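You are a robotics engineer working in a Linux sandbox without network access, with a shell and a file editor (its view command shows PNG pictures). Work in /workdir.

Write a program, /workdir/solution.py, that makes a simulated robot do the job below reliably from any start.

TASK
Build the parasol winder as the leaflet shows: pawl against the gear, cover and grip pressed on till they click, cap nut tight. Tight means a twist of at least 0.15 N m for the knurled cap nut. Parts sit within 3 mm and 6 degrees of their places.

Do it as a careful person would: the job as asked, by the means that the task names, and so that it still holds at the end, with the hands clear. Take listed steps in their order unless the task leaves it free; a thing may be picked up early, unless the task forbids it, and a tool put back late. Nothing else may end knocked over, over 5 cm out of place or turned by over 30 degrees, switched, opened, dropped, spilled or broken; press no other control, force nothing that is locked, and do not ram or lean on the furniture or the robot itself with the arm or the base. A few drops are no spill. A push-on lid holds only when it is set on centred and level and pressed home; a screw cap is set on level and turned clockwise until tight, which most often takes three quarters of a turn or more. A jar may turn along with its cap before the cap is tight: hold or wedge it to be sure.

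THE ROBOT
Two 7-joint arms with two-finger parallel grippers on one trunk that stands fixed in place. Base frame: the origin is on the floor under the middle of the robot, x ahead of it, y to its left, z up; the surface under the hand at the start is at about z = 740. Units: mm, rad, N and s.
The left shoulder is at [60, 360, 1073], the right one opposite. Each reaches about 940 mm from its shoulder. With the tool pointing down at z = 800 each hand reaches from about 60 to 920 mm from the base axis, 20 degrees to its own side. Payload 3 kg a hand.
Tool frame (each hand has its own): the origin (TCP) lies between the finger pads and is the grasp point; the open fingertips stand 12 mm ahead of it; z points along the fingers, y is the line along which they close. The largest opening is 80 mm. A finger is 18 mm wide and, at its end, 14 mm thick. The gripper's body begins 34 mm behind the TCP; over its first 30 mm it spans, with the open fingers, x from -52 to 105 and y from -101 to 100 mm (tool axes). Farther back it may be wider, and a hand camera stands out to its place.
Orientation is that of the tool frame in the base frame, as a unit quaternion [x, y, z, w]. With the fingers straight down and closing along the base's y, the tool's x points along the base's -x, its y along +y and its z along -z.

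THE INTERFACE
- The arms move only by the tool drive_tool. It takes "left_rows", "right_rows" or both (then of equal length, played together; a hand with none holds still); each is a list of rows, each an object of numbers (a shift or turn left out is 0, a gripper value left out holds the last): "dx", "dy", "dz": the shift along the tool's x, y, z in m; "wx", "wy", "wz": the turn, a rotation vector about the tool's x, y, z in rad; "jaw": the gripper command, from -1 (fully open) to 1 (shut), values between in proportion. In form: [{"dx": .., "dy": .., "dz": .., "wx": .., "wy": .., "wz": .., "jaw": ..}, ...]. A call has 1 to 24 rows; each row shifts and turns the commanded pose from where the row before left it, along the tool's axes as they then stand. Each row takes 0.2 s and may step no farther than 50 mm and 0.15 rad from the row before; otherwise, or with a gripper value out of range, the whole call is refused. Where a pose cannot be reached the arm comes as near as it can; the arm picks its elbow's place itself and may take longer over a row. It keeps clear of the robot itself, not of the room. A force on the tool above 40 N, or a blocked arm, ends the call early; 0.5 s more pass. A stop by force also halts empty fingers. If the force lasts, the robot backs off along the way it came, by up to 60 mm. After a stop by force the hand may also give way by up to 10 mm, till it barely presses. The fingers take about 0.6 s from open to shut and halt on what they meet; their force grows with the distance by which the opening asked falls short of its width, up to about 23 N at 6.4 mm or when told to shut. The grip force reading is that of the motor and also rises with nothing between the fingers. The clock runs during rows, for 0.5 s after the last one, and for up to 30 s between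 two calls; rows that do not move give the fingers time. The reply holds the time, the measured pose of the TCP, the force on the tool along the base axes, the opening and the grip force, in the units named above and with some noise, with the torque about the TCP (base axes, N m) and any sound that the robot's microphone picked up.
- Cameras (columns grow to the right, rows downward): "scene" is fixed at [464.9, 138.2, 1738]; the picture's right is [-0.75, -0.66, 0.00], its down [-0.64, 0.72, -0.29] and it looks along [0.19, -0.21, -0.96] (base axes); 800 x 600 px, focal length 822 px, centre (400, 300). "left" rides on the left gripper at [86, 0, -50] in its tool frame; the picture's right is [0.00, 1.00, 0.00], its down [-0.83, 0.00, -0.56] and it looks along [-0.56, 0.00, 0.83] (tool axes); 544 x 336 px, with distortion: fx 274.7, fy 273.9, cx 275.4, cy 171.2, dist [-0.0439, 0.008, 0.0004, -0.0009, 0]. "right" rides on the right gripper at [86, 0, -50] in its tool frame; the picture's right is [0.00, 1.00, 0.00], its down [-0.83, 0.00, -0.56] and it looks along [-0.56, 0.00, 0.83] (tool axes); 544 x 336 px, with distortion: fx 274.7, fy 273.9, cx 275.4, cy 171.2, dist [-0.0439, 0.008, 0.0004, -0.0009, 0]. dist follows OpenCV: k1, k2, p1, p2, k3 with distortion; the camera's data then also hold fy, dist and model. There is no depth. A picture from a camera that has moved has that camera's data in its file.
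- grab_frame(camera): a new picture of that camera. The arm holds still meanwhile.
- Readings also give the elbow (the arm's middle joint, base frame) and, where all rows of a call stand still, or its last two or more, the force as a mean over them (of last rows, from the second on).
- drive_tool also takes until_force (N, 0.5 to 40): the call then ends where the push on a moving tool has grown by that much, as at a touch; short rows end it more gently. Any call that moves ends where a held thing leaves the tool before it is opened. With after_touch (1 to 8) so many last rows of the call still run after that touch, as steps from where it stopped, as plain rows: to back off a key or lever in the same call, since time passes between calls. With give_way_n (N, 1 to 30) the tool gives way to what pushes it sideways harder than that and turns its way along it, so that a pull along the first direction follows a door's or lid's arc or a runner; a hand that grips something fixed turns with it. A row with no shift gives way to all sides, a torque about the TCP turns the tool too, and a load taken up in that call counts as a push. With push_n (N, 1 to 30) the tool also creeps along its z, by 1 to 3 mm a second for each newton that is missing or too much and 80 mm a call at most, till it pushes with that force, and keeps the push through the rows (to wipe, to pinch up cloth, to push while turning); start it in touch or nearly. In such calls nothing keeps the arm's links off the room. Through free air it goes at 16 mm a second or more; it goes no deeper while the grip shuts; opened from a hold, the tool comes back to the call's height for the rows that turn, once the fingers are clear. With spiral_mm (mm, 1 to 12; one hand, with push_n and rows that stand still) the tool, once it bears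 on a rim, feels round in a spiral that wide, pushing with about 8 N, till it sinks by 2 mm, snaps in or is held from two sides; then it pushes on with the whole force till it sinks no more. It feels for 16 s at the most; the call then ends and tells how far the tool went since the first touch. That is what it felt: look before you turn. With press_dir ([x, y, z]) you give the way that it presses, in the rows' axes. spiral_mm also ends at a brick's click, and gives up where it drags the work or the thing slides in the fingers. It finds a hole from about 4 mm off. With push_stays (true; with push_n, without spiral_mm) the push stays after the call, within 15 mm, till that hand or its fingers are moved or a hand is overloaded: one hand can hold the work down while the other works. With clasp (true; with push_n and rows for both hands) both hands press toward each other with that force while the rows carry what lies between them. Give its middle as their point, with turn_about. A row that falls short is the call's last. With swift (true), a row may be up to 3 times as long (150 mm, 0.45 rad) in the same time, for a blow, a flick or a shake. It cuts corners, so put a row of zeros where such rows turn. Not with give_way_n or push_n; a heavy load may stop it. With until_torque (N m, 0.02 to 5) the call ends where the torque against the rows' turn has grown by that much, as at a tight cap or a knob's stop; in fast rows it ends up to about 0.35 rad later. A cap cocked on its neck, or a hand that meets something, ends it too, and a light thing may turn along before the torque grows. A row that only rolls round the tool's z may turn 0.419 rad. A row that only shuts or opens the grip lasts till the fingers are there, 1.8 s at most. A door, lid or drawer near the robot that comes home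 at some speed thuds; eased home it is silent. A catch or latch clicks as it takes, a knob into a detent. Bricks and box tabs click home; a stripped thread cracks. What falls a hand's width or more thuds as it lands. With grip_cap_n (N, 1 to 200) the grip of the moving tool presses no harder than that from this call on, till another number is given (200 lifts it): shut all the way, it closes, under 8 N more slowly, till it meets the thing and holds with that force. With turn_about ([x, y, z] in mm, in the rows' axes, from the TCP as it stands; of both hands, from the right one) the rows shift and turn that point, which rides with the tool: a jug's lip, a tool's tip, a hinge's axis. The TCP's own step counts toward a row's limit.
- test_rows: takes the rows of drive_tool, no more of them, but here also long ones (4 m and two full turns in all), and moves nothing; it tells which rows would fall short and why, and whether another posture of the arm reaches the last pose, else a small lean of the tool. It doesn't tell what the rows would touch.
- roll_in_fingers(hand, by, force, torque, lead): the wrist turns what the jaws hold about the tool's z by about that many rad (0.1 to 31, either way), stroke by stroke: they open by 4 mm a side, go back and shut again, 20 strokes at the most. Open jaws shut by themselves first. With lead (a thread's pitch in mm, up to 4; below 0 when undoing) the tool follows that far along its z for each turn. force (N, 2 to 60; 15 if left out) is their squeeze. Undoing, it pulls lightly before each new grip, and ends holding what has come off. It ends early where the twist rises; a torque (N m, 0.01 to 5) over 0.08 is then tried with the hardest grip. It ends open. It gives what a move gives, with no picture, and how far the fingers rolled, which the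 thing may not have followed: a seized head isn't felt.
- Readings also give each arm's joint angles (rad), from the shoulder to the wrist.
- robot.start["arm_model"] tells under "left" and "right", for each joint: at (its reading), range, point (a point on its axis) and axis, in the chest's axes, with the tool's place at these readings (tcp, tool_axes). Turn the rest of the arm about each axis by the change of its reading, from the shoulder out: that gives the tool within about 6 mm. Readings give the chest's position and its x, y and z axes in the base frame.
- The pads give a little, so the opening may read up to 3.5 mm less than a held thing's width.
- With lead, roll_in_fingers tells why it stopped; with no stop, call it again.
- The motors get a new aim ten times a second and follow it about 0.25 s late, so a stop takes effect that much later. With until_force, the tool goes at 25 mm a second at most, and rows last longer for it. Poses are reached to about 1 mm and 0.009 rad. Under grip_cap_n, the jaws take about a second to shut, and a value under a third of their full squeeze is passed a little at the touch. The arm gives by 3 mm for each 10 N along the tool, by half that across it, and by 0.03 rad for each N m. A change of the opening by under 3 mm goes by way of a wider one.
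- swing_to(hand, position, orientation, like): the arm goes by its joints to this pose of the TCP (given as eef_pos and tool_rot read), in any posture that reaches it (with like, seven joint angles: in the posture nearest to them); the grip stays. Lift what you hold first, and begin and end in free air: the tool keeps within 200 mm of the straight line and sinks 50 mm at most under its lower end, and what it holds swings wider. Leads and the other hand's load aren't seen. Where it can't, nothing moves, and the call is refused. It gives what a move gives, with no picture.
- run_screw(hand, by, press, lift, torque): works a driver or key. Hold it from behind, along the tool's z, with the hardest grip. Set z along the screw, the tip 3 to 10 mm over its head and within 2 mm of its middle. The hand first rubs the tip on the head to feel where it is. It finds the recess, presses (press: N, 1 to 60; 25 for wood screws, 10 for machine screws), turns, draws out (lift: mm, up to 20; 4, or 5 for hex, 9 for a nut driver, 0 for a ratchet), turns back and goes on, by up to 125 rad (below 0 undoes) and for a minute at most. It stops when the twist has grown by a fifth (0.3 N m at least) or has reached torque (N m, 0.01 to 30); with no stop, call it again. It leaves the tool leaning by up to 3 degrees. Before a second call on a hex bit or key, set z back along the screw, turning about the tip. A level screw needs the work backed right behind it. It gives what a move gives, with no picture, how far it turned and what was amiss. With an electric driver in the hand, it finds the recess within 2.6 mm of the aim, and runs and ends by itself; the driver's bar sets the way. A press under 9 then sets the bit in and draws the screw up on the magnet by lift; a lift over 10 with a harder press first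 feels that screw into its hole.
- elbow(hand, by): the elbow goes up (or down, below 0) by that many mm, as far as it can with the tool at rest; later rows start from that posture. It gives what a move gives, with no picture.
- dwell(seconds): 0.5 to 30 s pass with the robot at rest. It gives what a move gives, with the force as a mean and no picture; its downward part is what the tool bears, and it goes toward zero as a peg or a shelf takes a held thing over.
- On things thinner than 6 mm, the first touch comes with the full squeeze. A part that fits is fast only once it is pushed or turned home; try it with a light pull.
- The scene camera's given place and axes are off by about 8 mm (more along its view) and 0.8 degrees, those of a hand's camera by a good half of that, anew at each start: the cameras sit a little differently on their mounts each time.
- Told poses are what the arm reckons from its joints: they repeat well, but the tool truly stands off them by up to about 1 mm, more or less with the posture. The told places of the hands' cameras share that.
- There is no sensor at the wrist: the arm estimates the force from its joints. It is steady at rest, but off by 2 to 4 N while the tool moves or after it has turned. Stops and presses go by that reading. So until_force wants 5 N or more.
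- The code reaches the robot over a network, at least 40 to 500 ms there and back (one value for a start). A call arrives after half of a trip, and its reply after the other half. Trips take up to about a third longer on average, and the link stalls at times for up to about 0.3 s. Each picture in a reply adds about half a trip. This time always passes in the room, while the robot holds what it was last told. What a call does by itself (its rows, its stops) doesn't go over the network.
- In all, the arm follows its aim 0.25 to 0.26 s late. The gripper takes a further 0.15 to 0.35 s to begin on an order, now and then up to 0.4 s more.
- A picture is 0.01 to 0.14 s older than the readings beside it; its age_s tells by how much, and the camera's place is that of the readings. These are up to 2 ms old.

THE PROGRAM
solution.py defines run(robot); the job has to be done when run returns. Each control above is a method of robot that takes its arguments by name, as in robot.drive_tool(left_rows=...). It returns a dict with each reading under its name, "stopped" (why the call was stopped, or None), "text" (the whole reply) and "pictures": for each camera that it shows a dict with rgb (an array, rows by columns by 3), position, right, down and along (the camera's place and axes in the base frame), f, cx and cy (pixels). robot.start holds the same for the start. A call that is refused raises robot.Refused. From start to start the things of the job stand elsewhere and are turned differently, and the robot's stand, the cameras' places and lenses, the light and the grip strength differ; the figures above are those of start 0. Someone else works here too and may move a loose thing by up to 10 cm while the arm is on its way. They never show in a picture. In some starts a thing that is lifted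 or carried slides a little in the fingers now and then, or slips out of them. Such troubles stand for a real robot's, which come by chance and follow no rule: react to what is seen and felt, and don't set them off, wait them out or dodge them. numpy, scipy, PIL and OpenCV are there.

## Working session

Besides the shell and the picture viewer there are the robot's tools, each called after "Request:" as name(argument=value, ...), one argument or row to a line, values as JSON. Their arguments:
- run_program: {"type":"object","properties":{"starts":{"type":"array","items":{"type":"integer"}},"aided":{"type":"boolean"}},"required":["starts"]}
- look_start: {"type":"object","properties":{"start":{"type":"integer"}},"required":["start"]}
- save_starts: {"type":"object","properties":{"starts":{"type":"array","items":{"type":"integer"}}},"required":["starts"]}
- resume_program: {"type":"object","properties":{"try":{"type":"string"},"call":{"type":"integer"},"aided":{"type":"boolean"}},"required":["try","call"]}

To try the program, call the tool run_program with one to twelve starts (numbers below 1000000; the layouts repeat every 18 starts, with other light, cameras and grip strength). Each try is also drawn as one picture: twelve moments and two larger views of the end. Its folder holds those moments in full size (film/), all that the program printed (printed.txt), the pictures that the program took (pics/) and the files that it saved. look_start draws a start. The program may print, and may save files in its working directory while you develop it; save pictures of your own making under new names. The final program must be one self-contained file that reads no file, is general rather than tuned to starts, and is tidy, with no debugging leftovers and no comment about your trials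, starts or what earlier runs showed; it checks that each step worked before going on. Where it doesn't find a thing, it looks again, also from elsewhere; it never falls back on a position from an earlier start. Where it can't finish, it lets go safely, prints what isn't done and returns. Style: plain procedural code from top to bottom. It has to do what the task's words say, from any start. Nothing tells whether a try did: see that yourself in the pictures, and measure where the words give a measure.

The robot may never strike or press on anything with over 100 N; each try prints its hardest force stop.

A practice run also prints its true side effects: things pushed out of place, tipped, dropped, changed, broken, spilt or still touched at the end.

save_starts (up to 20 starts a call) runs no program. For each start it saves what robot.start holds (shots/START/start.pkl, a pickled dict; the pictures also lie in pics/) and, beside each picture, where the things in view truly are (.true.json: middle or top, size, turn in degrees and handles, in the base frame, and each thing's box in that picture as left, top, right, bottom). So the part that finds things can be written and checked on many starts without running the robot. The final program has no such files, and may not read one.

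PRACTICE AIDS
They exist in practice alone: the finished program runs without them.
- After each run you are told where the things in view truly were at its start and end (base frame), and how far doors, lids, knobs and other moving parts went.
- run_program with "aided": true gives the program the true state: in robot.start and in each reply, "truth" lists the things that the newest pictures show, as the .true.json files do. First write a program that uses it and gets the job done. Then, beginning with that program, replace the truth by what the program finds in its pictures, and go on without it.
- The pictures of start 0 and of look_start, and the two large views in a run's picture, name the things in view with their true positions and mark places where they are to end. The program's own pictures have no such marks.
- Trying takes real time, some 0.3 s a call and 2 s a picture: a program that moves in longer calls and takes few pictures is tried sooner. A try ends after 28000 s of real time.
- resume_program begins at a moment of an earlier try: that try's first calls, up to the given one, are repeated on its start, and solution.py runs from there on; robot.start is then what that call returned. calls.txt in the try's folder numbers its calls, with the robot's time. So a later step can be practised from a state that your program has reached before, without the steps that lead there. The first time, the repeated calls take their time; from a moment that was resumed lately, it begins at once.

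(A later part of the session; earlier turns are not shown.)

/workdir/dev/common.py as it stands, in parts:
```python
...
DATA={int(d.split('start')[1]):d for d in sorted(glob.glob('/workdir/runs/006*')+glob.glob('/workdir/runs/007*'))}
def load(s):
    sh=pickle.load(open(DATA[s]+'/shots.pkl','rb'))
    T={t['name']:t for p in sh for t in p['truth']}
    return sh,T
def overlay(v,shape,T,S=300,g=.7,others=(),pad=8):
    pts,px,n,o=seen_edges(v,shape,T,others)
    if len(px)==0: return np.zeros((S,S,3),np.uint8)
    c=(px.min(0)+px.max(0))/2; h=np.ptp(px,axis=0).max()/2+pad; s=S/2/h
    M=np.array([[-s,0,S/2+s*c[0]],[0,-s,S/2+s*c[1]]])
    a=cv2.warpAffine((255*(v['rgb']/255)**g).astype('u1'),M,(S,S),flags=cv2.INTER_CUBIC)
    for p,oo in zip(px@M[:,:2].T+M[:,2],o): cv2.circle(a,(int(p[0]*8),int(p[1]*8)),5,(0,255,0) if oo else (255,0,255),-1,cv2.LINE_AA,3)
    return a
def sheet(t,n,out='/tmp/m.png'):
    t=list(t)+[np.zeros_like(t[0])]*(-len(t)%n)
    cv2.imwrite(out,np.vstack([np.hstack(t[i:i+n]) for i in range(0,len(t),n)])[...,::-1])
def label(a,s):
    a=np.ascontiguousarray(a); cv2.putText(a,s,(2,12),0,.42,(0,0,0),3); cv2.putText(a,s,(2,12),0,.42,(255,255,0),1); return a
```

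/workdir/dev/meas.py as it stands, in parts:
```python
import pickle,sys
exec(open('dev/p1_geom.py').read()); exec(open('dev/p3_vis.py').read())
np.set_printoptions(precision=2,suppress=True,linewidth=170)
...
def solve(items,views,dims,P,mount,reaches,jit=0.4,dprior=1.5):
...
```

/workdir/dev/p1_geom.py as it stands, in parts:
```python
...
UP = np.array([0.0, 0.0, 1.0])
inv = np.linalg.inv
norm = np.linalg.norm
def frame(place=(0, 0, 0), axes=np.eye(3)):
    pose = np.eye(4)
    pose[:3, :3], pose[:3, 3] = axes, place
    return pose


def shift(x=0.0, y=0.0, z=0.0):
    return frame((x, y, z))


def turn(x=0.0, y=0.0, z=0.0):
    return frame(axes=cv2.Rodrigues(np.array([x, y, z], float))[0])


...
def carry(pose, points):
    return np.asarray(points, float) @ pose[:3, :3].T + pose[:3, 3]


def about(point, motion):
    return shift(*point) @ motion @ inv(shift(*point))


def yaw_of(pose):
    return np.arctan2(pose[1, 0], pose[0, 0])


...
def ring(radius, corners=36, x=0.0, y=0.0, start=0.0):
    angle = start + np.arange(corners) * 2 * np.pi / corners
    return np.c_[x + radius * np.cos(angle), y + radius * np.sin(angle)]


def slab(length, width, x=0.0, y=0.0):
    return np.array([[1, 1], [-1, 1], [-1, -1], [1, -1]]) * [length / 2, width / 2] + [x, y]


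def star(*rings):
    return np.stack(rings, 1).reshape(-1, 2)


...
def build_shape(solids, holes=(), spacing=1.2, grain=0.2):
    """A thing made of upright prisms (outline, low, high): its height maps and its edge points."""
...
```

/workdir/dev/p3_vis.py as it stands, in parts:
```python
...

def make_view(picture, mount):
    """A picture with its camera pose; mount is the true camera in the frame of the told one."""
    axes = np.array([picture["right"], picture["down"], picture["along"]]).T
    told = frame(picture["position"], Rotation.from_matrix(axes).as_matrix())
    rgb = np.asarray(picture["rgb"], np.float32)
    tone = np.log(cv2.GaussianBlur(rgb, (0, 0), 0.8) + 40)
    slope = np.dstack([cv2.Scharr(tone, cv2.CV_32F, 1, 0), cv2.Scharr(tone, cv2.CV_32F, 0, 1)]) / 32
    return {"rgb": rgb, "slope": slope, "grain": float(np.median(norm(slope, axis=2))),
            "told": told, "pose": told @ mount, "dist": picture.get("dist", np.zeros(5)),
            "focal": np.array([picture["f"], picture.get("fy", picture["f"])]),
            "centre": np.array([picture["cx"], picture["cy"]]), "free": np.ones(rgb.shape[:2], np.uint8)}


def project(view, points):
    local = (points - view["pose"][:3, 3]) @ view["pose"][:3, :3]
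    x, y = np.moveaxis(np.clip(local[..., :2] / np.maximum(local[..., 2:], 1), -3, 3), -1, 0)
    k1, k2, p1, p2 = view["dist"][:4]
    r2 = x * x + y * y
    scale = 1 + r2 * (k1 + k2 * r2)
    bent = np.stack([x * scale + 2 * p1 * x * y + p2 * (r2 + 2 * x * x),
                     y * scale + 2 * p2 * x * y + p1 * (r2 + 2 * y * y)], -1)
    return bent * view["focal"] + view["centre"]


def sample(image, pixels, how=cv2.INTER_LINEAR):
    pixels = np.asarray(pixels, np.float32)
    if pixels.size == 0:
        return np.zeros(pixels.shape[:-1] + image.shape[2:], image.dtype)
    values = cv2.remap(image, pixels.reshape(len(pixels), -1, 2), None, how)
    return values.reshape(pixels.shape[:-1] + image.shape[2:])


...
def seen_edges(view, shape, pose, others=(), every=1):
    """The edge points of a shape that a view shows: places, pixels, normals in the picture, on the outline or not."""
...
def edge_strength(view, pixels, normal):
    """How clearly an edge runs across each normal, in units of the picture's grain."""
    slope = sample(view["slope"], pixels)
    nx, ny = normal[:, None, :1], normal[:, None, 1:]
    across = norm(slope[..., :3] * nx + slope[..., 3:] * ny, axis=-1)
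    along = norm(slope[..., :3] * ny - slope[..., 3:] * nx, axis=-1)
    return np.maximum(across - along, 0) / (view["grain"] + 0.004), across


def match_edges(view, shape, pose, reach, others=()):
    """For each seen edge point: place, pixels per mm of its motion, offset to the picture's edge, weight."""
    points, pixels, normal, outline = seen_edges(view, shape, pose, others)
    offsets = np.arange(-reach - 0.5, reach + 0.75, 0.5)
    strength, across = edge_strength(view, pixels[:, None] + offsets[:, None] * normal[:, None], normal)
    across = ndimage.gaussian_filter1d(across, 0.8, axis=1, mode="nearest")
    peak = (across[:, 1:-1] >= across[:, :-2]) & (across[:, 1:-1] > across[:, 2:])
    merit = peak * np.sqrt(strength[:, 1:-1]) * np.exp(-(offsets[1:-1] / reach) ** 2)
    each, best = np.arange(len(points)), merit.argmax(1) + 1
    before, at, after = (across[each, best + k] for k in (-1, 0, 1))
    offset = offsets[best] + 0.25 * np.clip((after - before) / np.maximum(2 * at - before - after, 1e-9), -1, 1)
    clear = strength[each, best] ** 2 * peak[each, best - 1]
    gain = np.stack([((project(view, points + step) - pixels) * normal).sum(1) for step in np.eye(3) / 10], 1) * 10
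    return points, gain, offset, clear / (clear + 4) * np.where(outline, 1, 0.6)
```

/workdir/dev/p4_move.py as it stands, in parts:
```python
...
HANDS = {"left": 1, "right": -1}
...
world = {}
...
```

View /tmp/m.png

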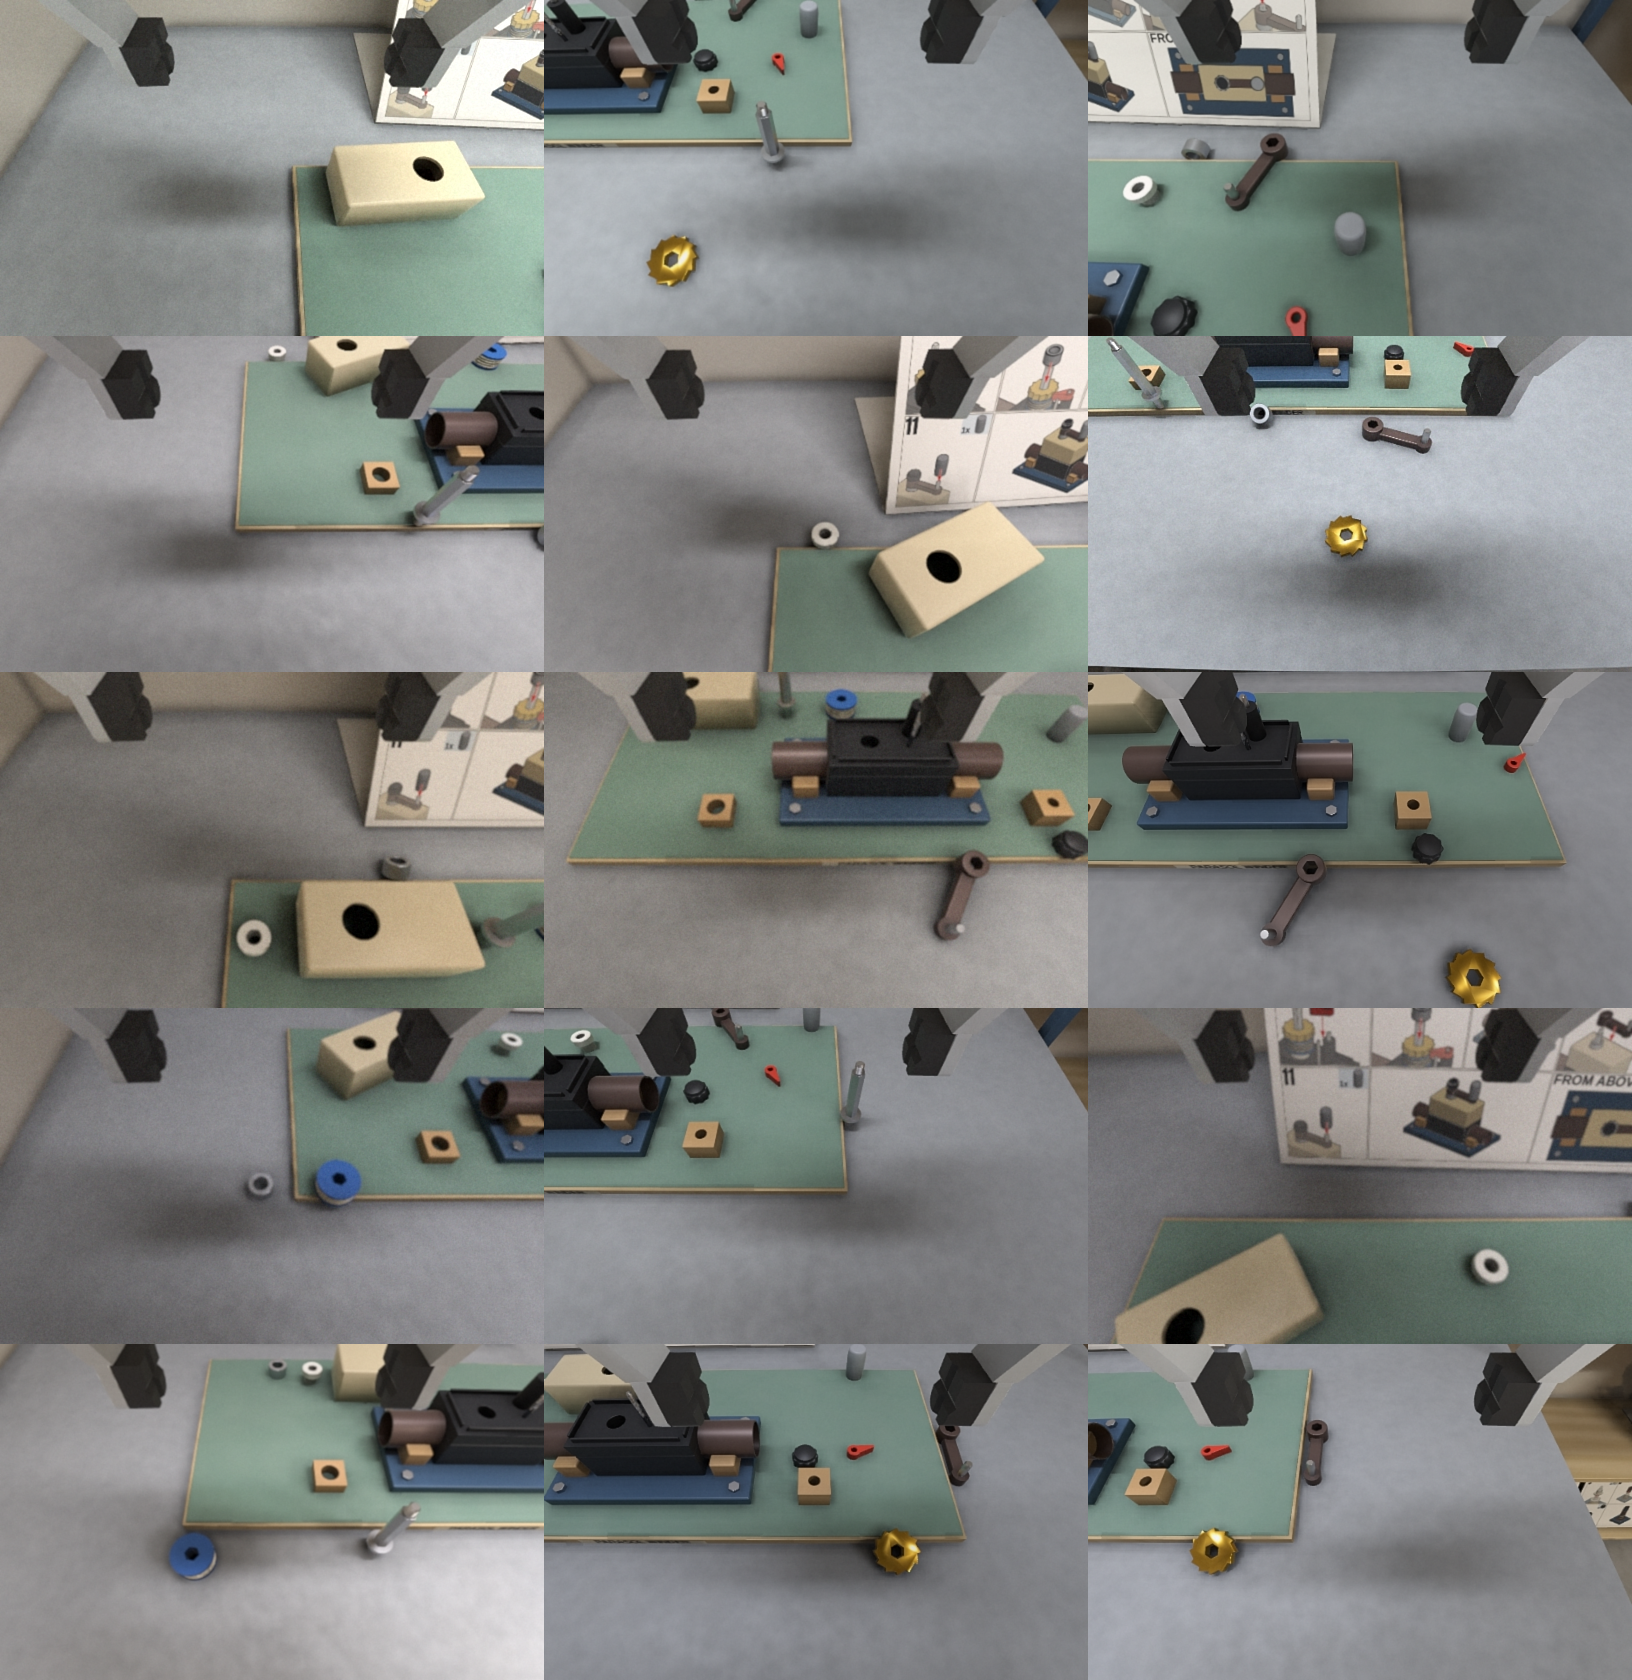

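```bash
cd /workdir; cat > dev/p2_shapes.py <<'E'


HEX_BORE = ring(6.65, 6)
SHAPES = {
    "bush": build_shape([(ring(8), 0, 11.7), (ring(12.1), 11.7, 18.6)], [(ring(5.3), 0, 18.6)]),
    "spindle": build_shape([(ring(4.9, 20), 0, 16), (ring(11.1), 16, 19), (ring(6.35, 6), 19, 74),
                            (ring(4.05, 20), 74, 83.2)]),
    "spool": build_shape([(ring(19.1, 60), 0, 2.2), (ring(17, 60), 2.2, 15.6), (ring(19.1, 60), 15.6, 18)],
                         [(HEX_BORE, 0, 18)]),
    "gear": build_shape([(star(ring(17.7, 12, start=-0.105), ring(20.45, 12)), 0, 8)], [(HEX_BORE, 0, 8)]),
    "pawl": build_shape([(ring(7), 0, 8.7), (np.array([[22.5, 1.3], [3.4, 5.5], [3.4, -5.5], [22.5, -1.3]]), 0, 8.7)],
                        [(ring(3.25, 20), 0, 8.7)]),
    "spacer": build_shape([(ring(11.6), 0, 13.6)], [(ring(6.8), 0, 13.6)]),
    "cover": build_shape([(slab(109.4, 57.4, 18), 0, 42.6)], [(ring(12), 40.2, 42.6)], 2.0, 0.3),
    "crank": build_shape([(ring(12), 0, 16), (slab(52, 13, 34), 0, 9.7), (ring(9, 30, 60.3), 0, 10),
                          (ring(4.05, 20, 60.3), 10, 27.2)], [(HEX_BORE, 0, 16)]),
    "nut": build_shape([(star(ring(12.1, 10, start=-0.314), ring(13.4, 10, start=-0.07), ring(13.4, 10, start=0.07)),
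                         0, 10.2), (ring(10.7), 10.2, 13.8)]),
    "grip": build_shape([(ring(9.9), 0, 6.5), (ring(10.9), 6.5, 37.6)]),
    "housing": build_shape(
        [(slab(200, 110), 0, 11.8), (slab(110, 58), 11.8, 56), (ring(8.1, 30, 20, 11), 56, 85.4),
         (ring(2.9, 20, 20, 11), 85.4, 94.5), (ring(2, 12, 15.6, -6), 56, 92.5)]
        + [(ring(5.7, 6, x, y, np.pi / 6), 11.8, 14.8) for x in (-86.6, 86.6) for y in (-43.4, 43.4)],
        [(ring(8.3, 36, -18), 44, 56)], 3.0, 0.3),
    "pole": build_shape([(slab(210, 39), 12, 43), (slab(210, 26), 12, 52), (slab(108, 56), 12, 59),
                         (slab(32, 62, 78), 12, 30), (slab(32, 62, -78), 12, 30)], (), 4.0, 0.5),
    "blocks": build_shape([(slab(30, 30, -150, -40), 0, 20), (slab(30, 30, 150, -40), 0, 20)], (), 3.0, 0.5),
    "board": build_shape([(slab(600, 250, 0, 35), -10.6, 0)], (), 4.0, 0.5),
    "leaflet": build_shape([(slab(420, 297, 0, 148.5), 0, 0.1), (slab(404, 84, 0, 50), 0, 0.1)], (), 6.0, 1.0),
}
FIXED = ("housing", "pole", "blocks", "board")
ORDER = ("bush", "spindle", "spool", "gear", "pawl", "spacer", "cover", "crank", "nut", "grip")
TABLE_HEIGHT = 740.0
BOARD_THICKNESS = 10.6
LEAFLET_SLOPE = 1.10

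# How many times a part looks the same in a full turn about its bore; 0 for round ones.
FOLDS = {"bush": 0, "spindle": 6, "spool": 6, "gear": 6, "pawl": 1,
         "spacer": 0, "cover": 1, "crank": 1, "nut": 10, "grip": 0}


def finger_boxes(width):
    """Both fingers as boxes (low corner, high corner) in the tool frame."""
    boxes = np.array([[(-9, 0, -8), (9, 14, 12)], [(-10, 6, -19), (10, 21, -8)], [(-11, 11, -38), (11, 27, -19)]], float)
    boxes[:, :, 1] += width / 2
    return np.vstack([boxes, np.sort(boxes * [1, -1, 1], axis=1)])


def box_corners(boxes):
    picks = np.array(list(np.ndindex(2, 2, 2)))
    return boxes[:, picks, np.arange(3)]
E
python3 - <<'E'
s=open('dev/p3_vis.py').read()
a=s.index('def make_view'); b=s.index('def project')
s=s[:a]+'''CAMERA = frame((86.3, -0.5, -50.8), Rotation.from_rotvec((-0.4686, -0.4678, 1.5207)).as_matrix())


def make_view(picture, width, mount):
    """A hand camera's picture, made ready for edge matching; width is the opening of the fingers."""
    axes = np.array([picture["right"], picture["down"], picture["along"]]).T
    rgb = cv2.GaussianBlur(np.asarray(picture["rgb"], np.float32), (0, 0), 0.8)
    tone = np.log(rgb + 40)
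    slope = np.dstack([cv2.Scharr(tone, cv2.CV_32F, 1, 0), cv2.Scharr(tone, cv2.CV_32F, 0, 1)]) / 32
    view = {"rgb": rgb, "slope": slope, "grain": float(np.percentile(norm(slope, axis=2), 35)) + 0.005,
            "told": frame(picture["position"], Rotation.from_matrix(axes).as_matrix()), "width": width,
            "focal": np.array([picture["f"], picture.get("fy", picture["f"])]),
            "centre": np.array([picture["cx"], picture["cy"]]), "dist": picture.get("dist", np.zeros(5))}
    return mounted(view, mount)


def mounted(view, mount):
    """Sets a view's camera pose, where mount is the true camera in the told one's frame, and masks the fingers."""
    view["pose"] = view["told"] @ mount
    view["tool"] = view["told"] @ inv(CAMERA)
    fingers = silhouette(view, carry(view["tool"], box_corners(finger_boxes(view["width"]))), 3)
    view["free"] = np.pad(1 - fingers[3:-3, 3:-3], 3)
    return view


def silhouette(view, bodies, margin=0):
    """The pixels that convex bodies, each given by its corners, cover."""
    mask = np.zeros(view["rgb"].shape[:2], np.uint8)
    for corners in bodies:
        corners = corners[carry(inv(view["pose"]), corners)[:, 2] > 20]
        if len(corners):
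            cv2.fillConvexPoly(mask, cv2.convexHull(np.rint(project(view, corners)).astype(np.int32)), 1)
    return cv2.dilate(mask, np.ones((2 * margin + 1, 2 * margin + 1), np.uint8))


def bodies_of(name, pose):
    return [carry(pose, np.c_[np.vstack([outline, outline]), np.repeat((low, high), len(outline))])
            for outline, low, high in SHAPES[name]["solids"]]


'''+s[b:]
s=s.replace('(view["grain"] + 0.004)','view["grain"]')
s=s.replace('''    return points, gain, offset, clear / (clear + 4) * np.where(outline, 1, 0.6)
''','''    return points, gain, offset, clear / (clear + 4) * np.where(outline, 1, 0.6) / (1 + (3 * offset / reach) ** 2) ** 2


def edge_maps(view):
    """For eight directions, how clearly an edge runs across that direction at or next to each pixel."""
    if "maps" not in view:
        across = [norm(view["slope"][..., :3] * np.cos(angle) + view["slope"][..., 3:] * np.sin(angle), axis=2)
                  for angle in np.arange(8, dtype=np.float32) * np.pi / 8]
        clear = (np.maximum(np.array(across) - np.roll(across, 4, 0), 0) / view["grain"]) ** 2
        view["maps"] = np.array([cv2.GaussianBlur(255 * view["free"] * c / (c + 4), (0, 0), 0.7) for c in clear], np.uint8)
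    return view["maps"]


def sweep(views, shape, pose, offsets, others=(), every=3):
    """How well a shape's edges match, from 0 to 1, when its pose is shifted by each of the offsets."""
    total, count = np.zeros(len(offsets)), 30.0 / every
    for view in views:
        points, pixels, normal, outline = seen_edges(view, shape, pose, others, every)
        gain = np.stack([project(view, points + step) - pixels for step in np.eye(3)], -1)
        column, row = np.rint(pixels[..., None] + gain @ offsets.T).astype(int).transpose(1, 0, 2)
        direction = np.rint(np.arctan2(normal[:, 1], normal[:, 0]) * 8 / np.pi).astype(int) % 8
        maps, weight = edge_maps(view), np.where(outline, 1, 0.4)
        total += weight @ maps[direction[:, None], row.clip(0, maps.shape[1] - 1), column.clip(0, maps.shape[2] - 1)]
        count += weight.sum()
    return total / count / 255


def grid(reach_x, reach_y, step):
    x, y = np.meshgrid(*(step * np.arange(-(reach // step), reach // step + 1) for reach in (reach_x, reach_y)))
    return np.c_[x.ravel(), y.ravel(), np.zeros(x.size)]


def refine(views, shape, pose, spread, reaches=(4, 4, 3, 2, 2), others=(), axes=np.eye(3)):
    """Fits a pose to the edges; spread is how far it may be off along and about the given axes."""
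    stiffness, moved = np.diag(1 / np.square(spread)), np.zeros(6)
    for reach in reaches:
        middle = carry(pose, shape["middle"])
        normal, push = stiffness.copy(), -stiffness @ moved
        for view in views:
            points, gain, offset, weight = match_edges(view, shape, pose, reach, others)
            rows = np.c_[gain @ axes, np.cross(points - middle, gain) @ axes]
            normal += rows.T @ (rows * weight[:, None])
            push += rows.T @ (weight * offset)
        step = np.linalg.solve(normal, push)
        moved += step
        pose = shift(*(axes @ step[:3])) @ about(middle, turn(*(axes @ step[3:]))) @ pose
    return pose


def agreement(views, shape, pose, others=()):
    """The share of a shape's seen edges that lie right on edges of the pictures."""
    weights = np.concatenate([match_edges(view, shape, pose, 4, others)[3] for view in views] + [np.zeros(15)])
    return float(weights.mean())
''')
open('dev/p3_vis.py','w').write(s)
E
cat > dev/p5_find.py <<'E'


# ---------------------------------------------------------------- finding things

def hues(rgb):
    """Log colour as warmth, greenness and brightness."""
    return np.log(rgb + 8) @ np.array([[1, 0, -1], [-0.5, 1, -0.5], [1 / 3, 1 / 3, 1 / 3]], np.float32).T


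def table_grid(step):
    x, y = np.meshgrid(np.arange(290.0, 1000, step), np.arange(-520.0, 520, step), indexing="ij")
    return np.dstack([x, y, np.full(x.shape, TABLE_HEIGHT + BOARD_THICKNESS)])


def find_board(views):
    """The housing's rough pose, from the green mat around it; None if no such mat shows."""
    cells = table_grid(3)
    green, seen = np.zeros(cells.shape[:2]), np.zeros(cells.shape[:2])
    for view in views:
        greenness = hues(cv2.blur(view["rgb"], (3, 3)))[..., 1]
        pixels = project(view, cells)
        free = sample(view["free"], pixels, cv2.INTER_NEAREST) * (pixels[..., 1] < 225)
        green += free * (sample(greenness, pixels) > np.percentile(greenness, 20) + 0.1)
        seen += free
    labels, count = ndimage.label(green > 0.3 * seen + 0.1)
    if count == 0:
        return None
    mat = cells[labels == np.bincount(labels.ravel())[1:].argmax() + 1][:, :2]
    middle, size, angle = cv2.minAreaRect(mat.astype(np.float32))
    if abs(max(size) - 600) > 45 or abs(min(size) - 250) > 35:
        return None
    pose = shift(*middle, TABLE_HEIGHT + BOARD_THICKNESS) @ turn(z=np.radians(angle + 90 * (size[0] < size[1])))
    if (mat.mean(0) - middle) @ pose[:2, 1] < 0:
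        pose = pose @ turn(z=np.pi)
    return pose @ shift(y=-35)


def calibrate(views, housing):
    """One camera's mount and the housing's pose from views all round it, and how well they match."""
    shape, pole = SHAPES["housing"], SHAPES["pole"]
    offsets = grid(22, 22, 1)
    seen = []
    for view in views:
        pose = shift(*offsets[sweep([view], shape, housing, offsets, [(pole, housing)], 1).argmax()]) @ housing
        for reaches in ((8, 8, 6, 5), (4, 3, 3)):
            pose = refine([view], shape, pose, (5, 5, 5, 0.02, 0.02, 0.03), reaches, [(pole, pose)])
        seen.append(inv(view["pose"]) @ pose)
    mount, play = np.eye(4), np.zeros((len(views), 6))
    spread = np.r_[(20, 20, 20, 0.05, 0.05, 0.05, 20, 20, 20, 0.05), np.tile((0.2,) * 3 + (0.0007,) * 3, len(views))]
    for reach in (0, 0, 0, 3, 2, 2):
        normal, push = np.diag(spread ** -2), -np.r_[np.zeros(10), play.ravel()] * spread ** -2
        for i, view in enumerate(views):
            camera = mounted(view, mount @ shift(*play[i, :3]) @ turn(*play[i, 3:]))["pose"]
            pose = housing if reach else camera @ seen[i]
            points, gain, offset, weight = match_edges(view, shape, pose, reach or 2, [(pole, pose)])
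            offset = offset + ((points - carry(housing @ inv(pose), points)) * gain).sum(1)
            rows = np.zeros((len(points), len(spread)))
            rows[:, :6] = -np.c_[gain @ camera[:3, :3], np.cross(points - camera[:3, 3], gain) @ camera[:3, :3]]
            rows[:, 6:10] = np.c_[gain, np.cross(points - housing[:3, 3], gain)[:, 2]]
            rows[:, 10 + 6 * i:16 + 6 * i] = rows[:, :6]
            normal += rows.T @ (rows * weight[:, None])
            push += rows.T @ (weight * offset)
        step = np.linalg.solve(normal, push)
        mount = mount @ shift(*step[:3]) @ turn(*step[3:6])
        housing = shift(*step[6:9]) @ housing @ turn(z=step[9])
        play += step[10:].reshape(-1, 6)
    return mount, housing, min(agreement([mounted(view, mount)], shape, housing, [(pole, housing)]) for view in views)


def find_leaflet(views):
    """The pose of the leaflet that leans behind the board, or None."""
    shape, housing = SHAPES["leaflet"], world["poses"]["housing"]
    offsets = grid(24, 14, 2) @ housing[:3, :3].T
    views = sorted(views, key=lambda view: -view["pose"][:3, 3] @ housing[:3, 1])[:6]
    best, found = 0.3, None
    for x, y, _ in grid(200, 60, 1)[::1] if False else grid(8, 2, 1) * [25, 28, 0]:
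        for yaw in np.radians((-4, -2, 0, 2, 4)) if x % 50 == 0 else ():
            pose = housing @ shift(x, 215 + y, -BOARD_THICKNESS) @ turn(z=yaw) @ turn(x=LEAFLET_SLOPE)
            scores = sweep(views, shape, pose, offsets)
            if scores.max() > best:
                best, found = scores.max(), shift(*offsets[scores.argmax()]) @ pose
    return None if found is None else refine(views, shape, found, (5, 5, 0.1, 0.001, 0.001, 0.03))
E
cat > dev/t1.py <<'E'
exec(open('dev/common.py').read())
out={};t=[]
for s in DATA:
    sh,T=load(s); t0=time.time()
    sv=[dict(make_view(p,p['w'],np.eye(4)),hand=p['hand']) for p in sh if p['tag']=='survey']
    H=find_board(sv); c=np.array([*T['winder housing']['centre'][:2],750.6]); M={}
    print(s,'rough',H[:3,3]-c,np.degrees(yaw_of(H)).round(1),end=' | ')
    for h in HANDS:
        vs=[make_view(p,p['w'],np.eye(4)) for p in sh if p['tag']=='calib' and p['hand']==h]
        M[h],Hh,q=calibrate(vs,H); print(Hh[:3,3]-c,np.degrees(yaw_of(Hh)).round(2),round(q,2),M[h][:3,3].round(1),end=' | ')
    for v in sv: mounted(v,M[v['hand']])
    world['poses']={n:Hh for n in FIXED}; t1=time.time()
    L=find_leaflet(sv); l=T['winder leaflet']
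    print(carry(inv(shift(*l['centre'])@turn(z=np.radians(l['yaw']))),L[:3,3]).round(0),(np.degrees(yaw_of(L))-l['yaw']).round(1),round(t1-t0),round(time.time()-t1))
    out[s]=(M,Hh,L)
    if len(t)<8: t+=[overlay(sv[14],SHAPES['blocks'],Hh,450),overlay(vs[0],SHAPES['pole'],Hh,450),overlay(vs[2],SHAPES['housing'],Hh,450,others=[(SHAPES['pole'],Hh)]),overlay(sv[11],SHAPES['leaflet'],L,450)]
pickle.dump(out,open('dev/calib.pkl','wb')); sheet(t,4)
E
export OMP_NUM_THREADS=1 OPENBLAS_NUM_THREADS=1; time python3 dev/t1.py
```

```text
0 rough [-1.2   0.73  0.  ] -90.7 | [-0.93  0.52  0.93] -90.19 0.46 [-0.1  1.  -4.4] | [-0.58  1.47  1.55] -89.83 0.25 [-1.3 -2.4 -3.5] | [  -3. -102. -131.] -0.0 3 3
2 rough [69.5  3.5  0. ] 90.0 | [73.96 -1.37 -2.12] 91.85 0.06 [-8.6 18.2  6.1] | [54.24 23.91 41.03] 102.24 0.07 [-20.1  26.7 -33.1] | [ -58. -406.  -92.] 188.2 3 3
5 rough [74.5 -5.5  0. ] 90.0 | [ 63.59 -19.86  -0.11] 82.33 0.04 [-2.1  6.8 -3.1] | [69.09 -0.63 -0.4 ] 87.02 0.03 [-13.3  -2.8  -2.2] | [  87. -396. -133.] 180.7 3 2
1 rough [70.07 -4.47  0.  ] 87.4 | [ 64.16 -41.7   -9.89] 53.07 0.05 [65.  -4.3 21.6] | [53.07 28.22 69.27] 105.61 0.07 [-22.6  39.  -56.3] | [ -14. -430.  -64.] 197.7 2 2
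13 rough [-2.5  0.   0. ] -90.0 | [ 0.47  0.79 -1.3 ] -89.73 0.2 [-1.3 -1.   5.9] | [0.58 1.27 1.09] -89.72 0.34 [1.6 2.3 6.1] | [  -1. -100. -132.] 0.3 2 2
16 rough [2. 2. 0.] -90.0 | [-0.52  1.07  0.23] -89.77 0.35 [1.8 0.5 3.3] | [-0.03  1.24  1.12] -90.19 0.4 [-4.1 -2.9 -4.2] | [  -2. -101. -132.] -0.5 2 2
17 rough [ 0.5 -5.   0. ] -90.0 | [-0.95 -0.21 -0.04] -89.93 0.46 [ 4.7 -4.   1.9] | [-0.96  0.57  1.16] -90.09 0.36 [-1.4 -1.4 -2.8] | [   0. -100. -132.] 0.1 2 2
3 rough [-10. -21.   0.] -90.0 | [-0.91 -2.11 -2.59] -89.87 0.14 [-0.1  3.2  7.3] | [ 0.18 -0.63 -1.95] -91.93 0.21 [ 1.  -2.2  4.9] | [   8.  -90. -135.] -0.9 2 3Traceback (most recent call last):
  File "/workdir/dev/t1.py", line 7, in <module>
    print(s,'rough',H[:3,3]-c,np.degrees(yaw_of(H)).round(1),end=' | ')
                    ~^^^^^^
TypeError: 'NoneType' object is not subscriptable

real	0m40.133s
user	0m39.577s
sys	0m0.436s
```

View /tmp/m.png

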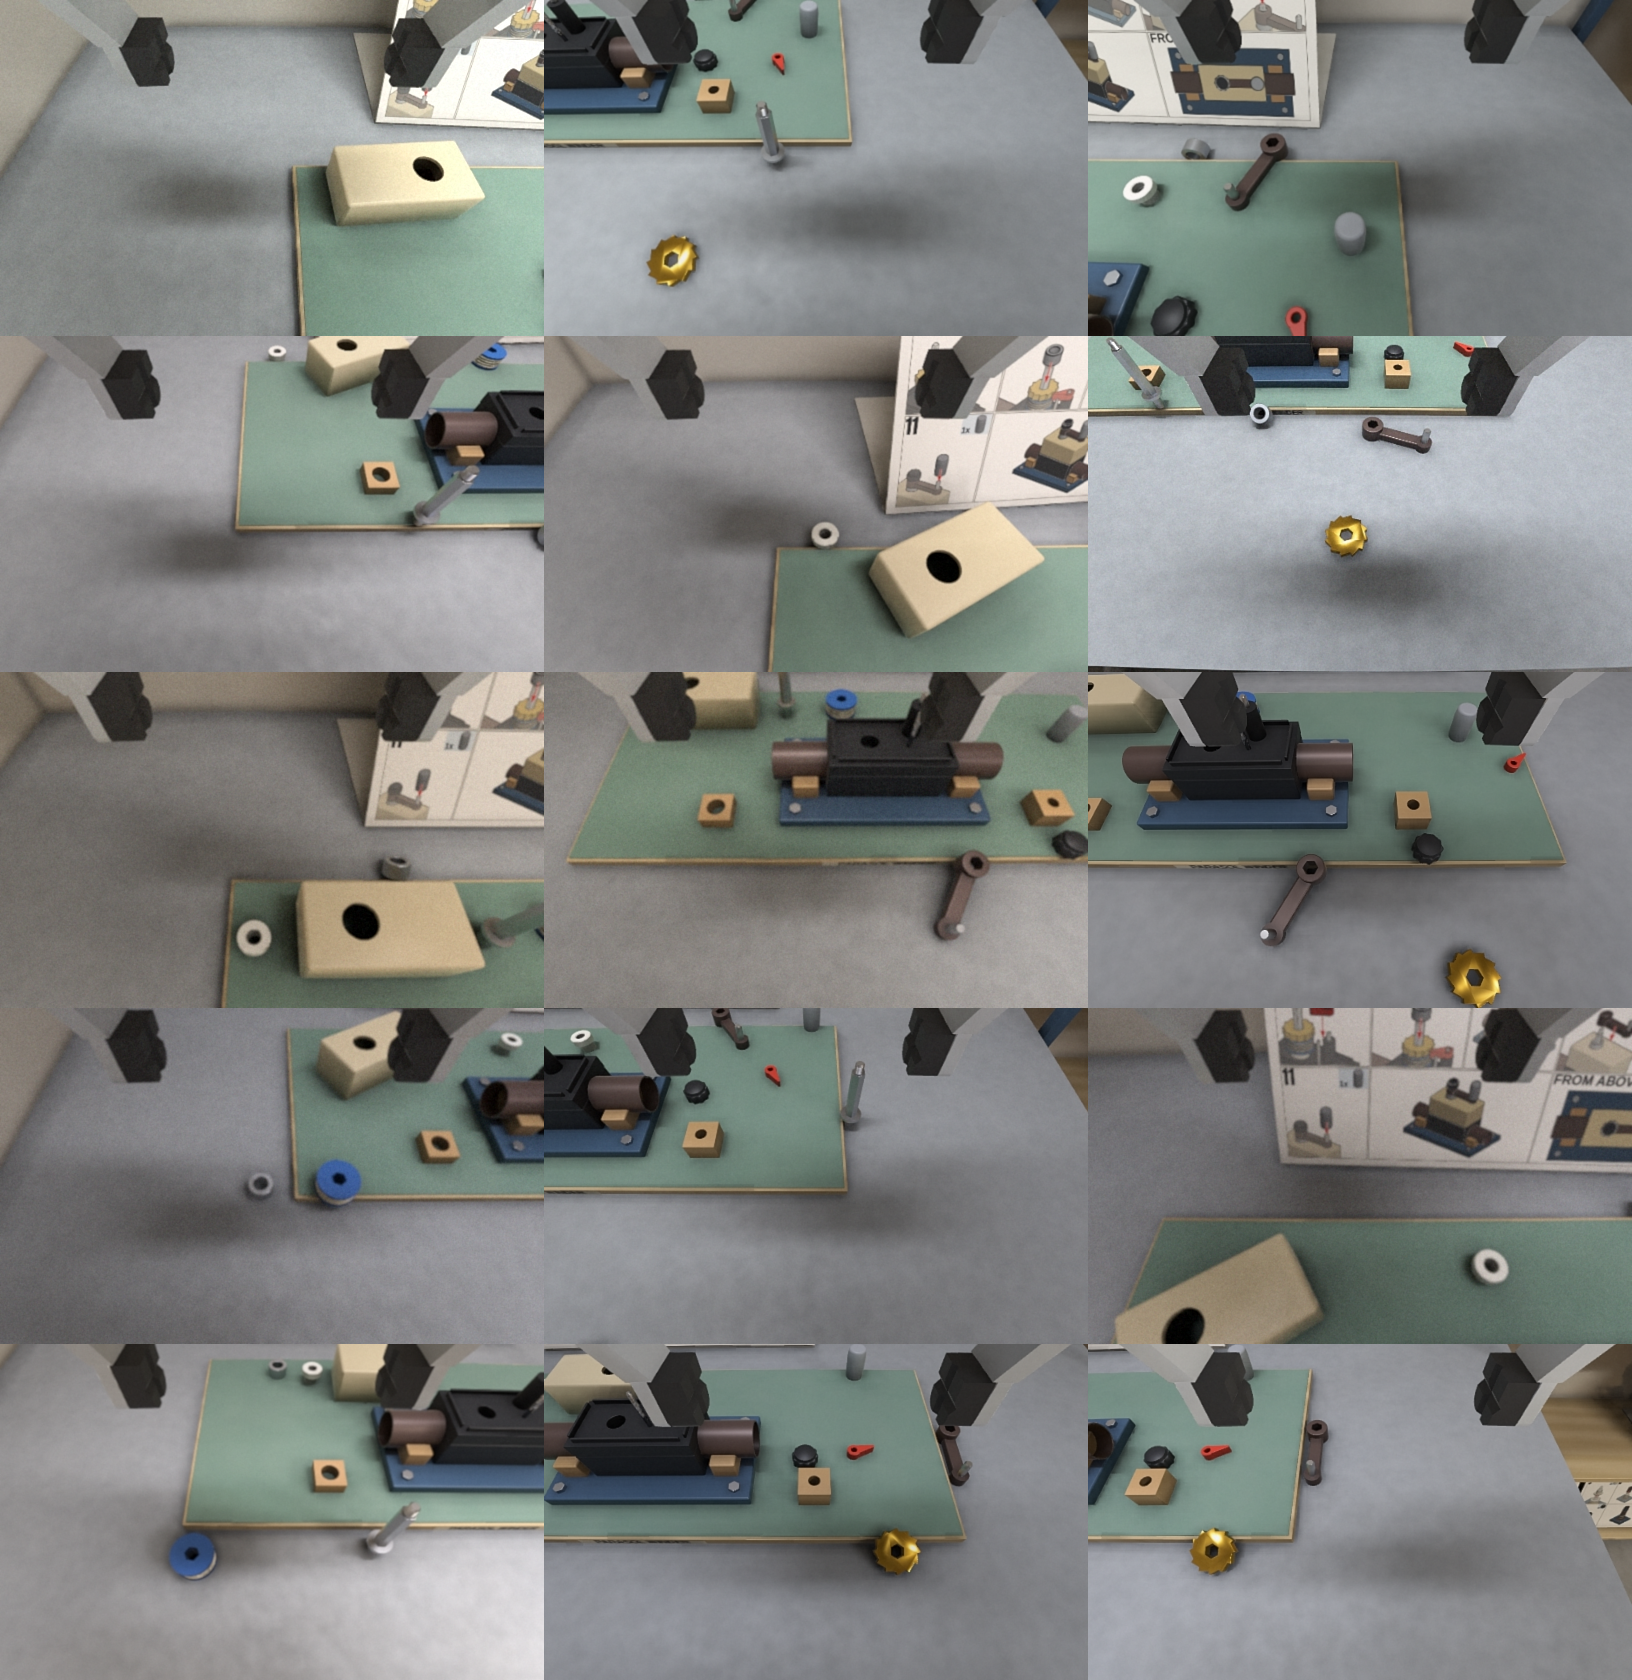

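```bash
cd /workdir; python3 - <<'E'
s=open('dev/p5_find.py').read()
a=s.index('def find_board'); b=s.index('    mount, play = np.eye(4)')
s=s[:a]+'''def table_hue(views):
    """The hue that one camera gives the grey table, which fills most of the survey pictures."""
    return np.median([hues(view["rgb"][:200:4, ::4]) for view in views], axis=(0, 1, 2))


def find_board(views):
    """The housing's rough pose, from the green mat around it; None if no such mat shows."""
    cells = table_grid(3)
    green, seen = np.zeros(cells.shape[:2]), np.zeros(cells.shape[:2])
    for view in views:
        greenness = hues(cv2.blur(view["rgb"], (3, 3)))[..., 1] - world["grey"][view["hand"]][1]
        pixels = project(view, cells)
        free = sample(view["free"], pixels, cv2.INTER_NEAREST) * (pixels[..., 1] < 225)
        green += free * (sample(greenness, pixels) > 0.09)
        seen += free
    labels, count = ndimage.label(ndimage.binary_opening(green > 0.4 * seen + 0.1, iterations=2))
    if count == 0:
        return None
    mat = cells[labels == np.bincount(labels.ravel())[1:].argmax() + 1]
    middle, size, angle = cv2.minAreaRect(mat[:, :2].astype(np.float32))
    if abs(max(size) - 595) > 40 or abs(min(size) - 245) > 30:
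        return None
    board = shift(*middle, mat[0, 2]) @ turn(z=np.radians(angle + 90 * (size[0] < size[1])))
    poses = [board @ turn(z=yaw) @ shift(y=-35) for yaw in (0, np.pi)]
    return min(poses, key=lambda pose: (green / (seen + 0.1))[
        (abs(carry(inv(pose), cells)[..., :2]) < (100, 55)).all(-1)].mean())


def calibrate(views, housing):
    """One camera's mount and the housing's pose from views all round it, and how well they match."""
    shape, pole = SHAPES["housing"], SHAPES["pole"]
    seen = []
    for view in views:
        offsets = np.vstack([grid(22, 22, 1) + depth * UP for depth in range(-15, 16, 3)]) @ view["pose"][:3, :3].T
        poses = [housing @ turn(z=yaw) for yaw in np.linspace(-0.03, 0.03, 5)]
        scores = np.array([sweep([view], shape, pose, offsets, [(pole, pose)], 2) for pose in poses])
        pose = shift(*offsets[scores.max(0).argmax()]) @ poses[scores.max(1).argmax()]
        pose = refine([view], shape, pose, (5, 5, 5, 0.02, 0.02, 0.03), (6, 6, 6, 5, 5, 4, 4, 3), [(pole, pose)])
        seen.append(inv(view["pose"]) @ pose)
'''+s[b:]
s=s.replace("(0, 0, 0, 3, 2, 2)","(0, 0, 0, 5, 5, 4, 4, 3, 3, 2, 2)")
open('dev/p5_find.py','w').write(s)
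s=open('dev/t1.py').read()
s=s.replace("    H=find_board","    world['grey']={h:table_hue([v for v in sv if v['hand']==h]) for h in HANDS}\n    H=find_board")
open('dev/t1.py','w').write(s)
E
export OMP_NUM_THREADS=1 OPENBLAS_NUM_THREADS=1; time python3 dev/t1.py
```

```text
0 rough [-4.5  0.5  0. ] -90.0 | [-0.95  0.5   0.82] -90.16 0.45 [-0.2  1.  -4.4] | [-1.12  1.36  1.43] -89.73 0.37 [-1.3 -2.6 -3.7] | [  -3. -102. -132.] 0.2 13 3
2 rough [-6.5  5.   0. ] -90.0 | [-0.5  -0.04  0.66] -89.87 0.4 [0.5 2.5 2.8] | [-1.47  1.16  0.89] -89.98 0.42 [-4.9  8.  -6.8] | [   7.  -91. -132.] -0.0 11 2
5 rough [ 0. -7.  0.] -90.0 | [-0.43  0.05  0.9 ] -90.09 0.42 [ 3.8  4.  -2.9] | [-0.13  0.23  1.88] -89.76 0.4 [-2.8 -3.   4.3] | [  -0. -101. -131.] 0.2 11 3
1 rough [-6.12  1.99  0.  ] -92.6 | [-0.47 -0.58 -0.1 ] -89.61 0.42 [1.2 3.9 3.5] | [-0.98 -0.58  1.31] -89.94 0.42 [-1.3  8.3 -7.1] | [  -0.  -94. -132.] -0.3 11 3
13 rough [-2.5  0.   0. ] -90.0 | [-0.31  0.64  0.82] -89.85 0.35 [-1.7 -0.4  4.3] | [0.68 1.38 1.06] -89.81 0.44 [1.2 1.5 7.3] | [  -1. -100. -132.] 0.1 11 3
16 rough [2. 2. 0.] -90.0 | [-0.52  1.05  0.38] -89.8 0.35 [1.7 0.4 3.2] | [-0.05  1.25  1.19] -90.13 0.4 [-4.2 -2.9 -4.2] | [  -2. -101. -132.] -0.5 9 2
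17 rough [ 0.5 -3.5  0. ] -90.0 | [-0.96 -0.21  0.01] -89.95 0.46 [ 4.7 -4.1  1.9] | [-0.94  0.57  1.18] -90.01 0.36 [-1.5 -1.6 -2.7] | [   0. -100. -132.] 0.2 9 2
3 rough [-10.   -1.5   0. ] -90.0 | [-0.47  0.67 -0.01] -89.65 0.41 [1.3 5.9 6.3] | [-0.48  1.31  0.75] -90.01 0.42 [ 0.3  0.4 10.3] | [  -1.  -92. -132.] 0.9 10 4Traceback (most recent call last):
  File "/workdir/dev/t1.py", line 8, in <module>
    print(s,'rough',H[:3,3]-c,np.degrees(yaw_of(H)).round(1),end=' | ')
                    ~^^^^^^
TypeError: 'NoneType' object is not subscriptable

real	1m47.549s
user	1m25.532s
sys	0m21.800s
```

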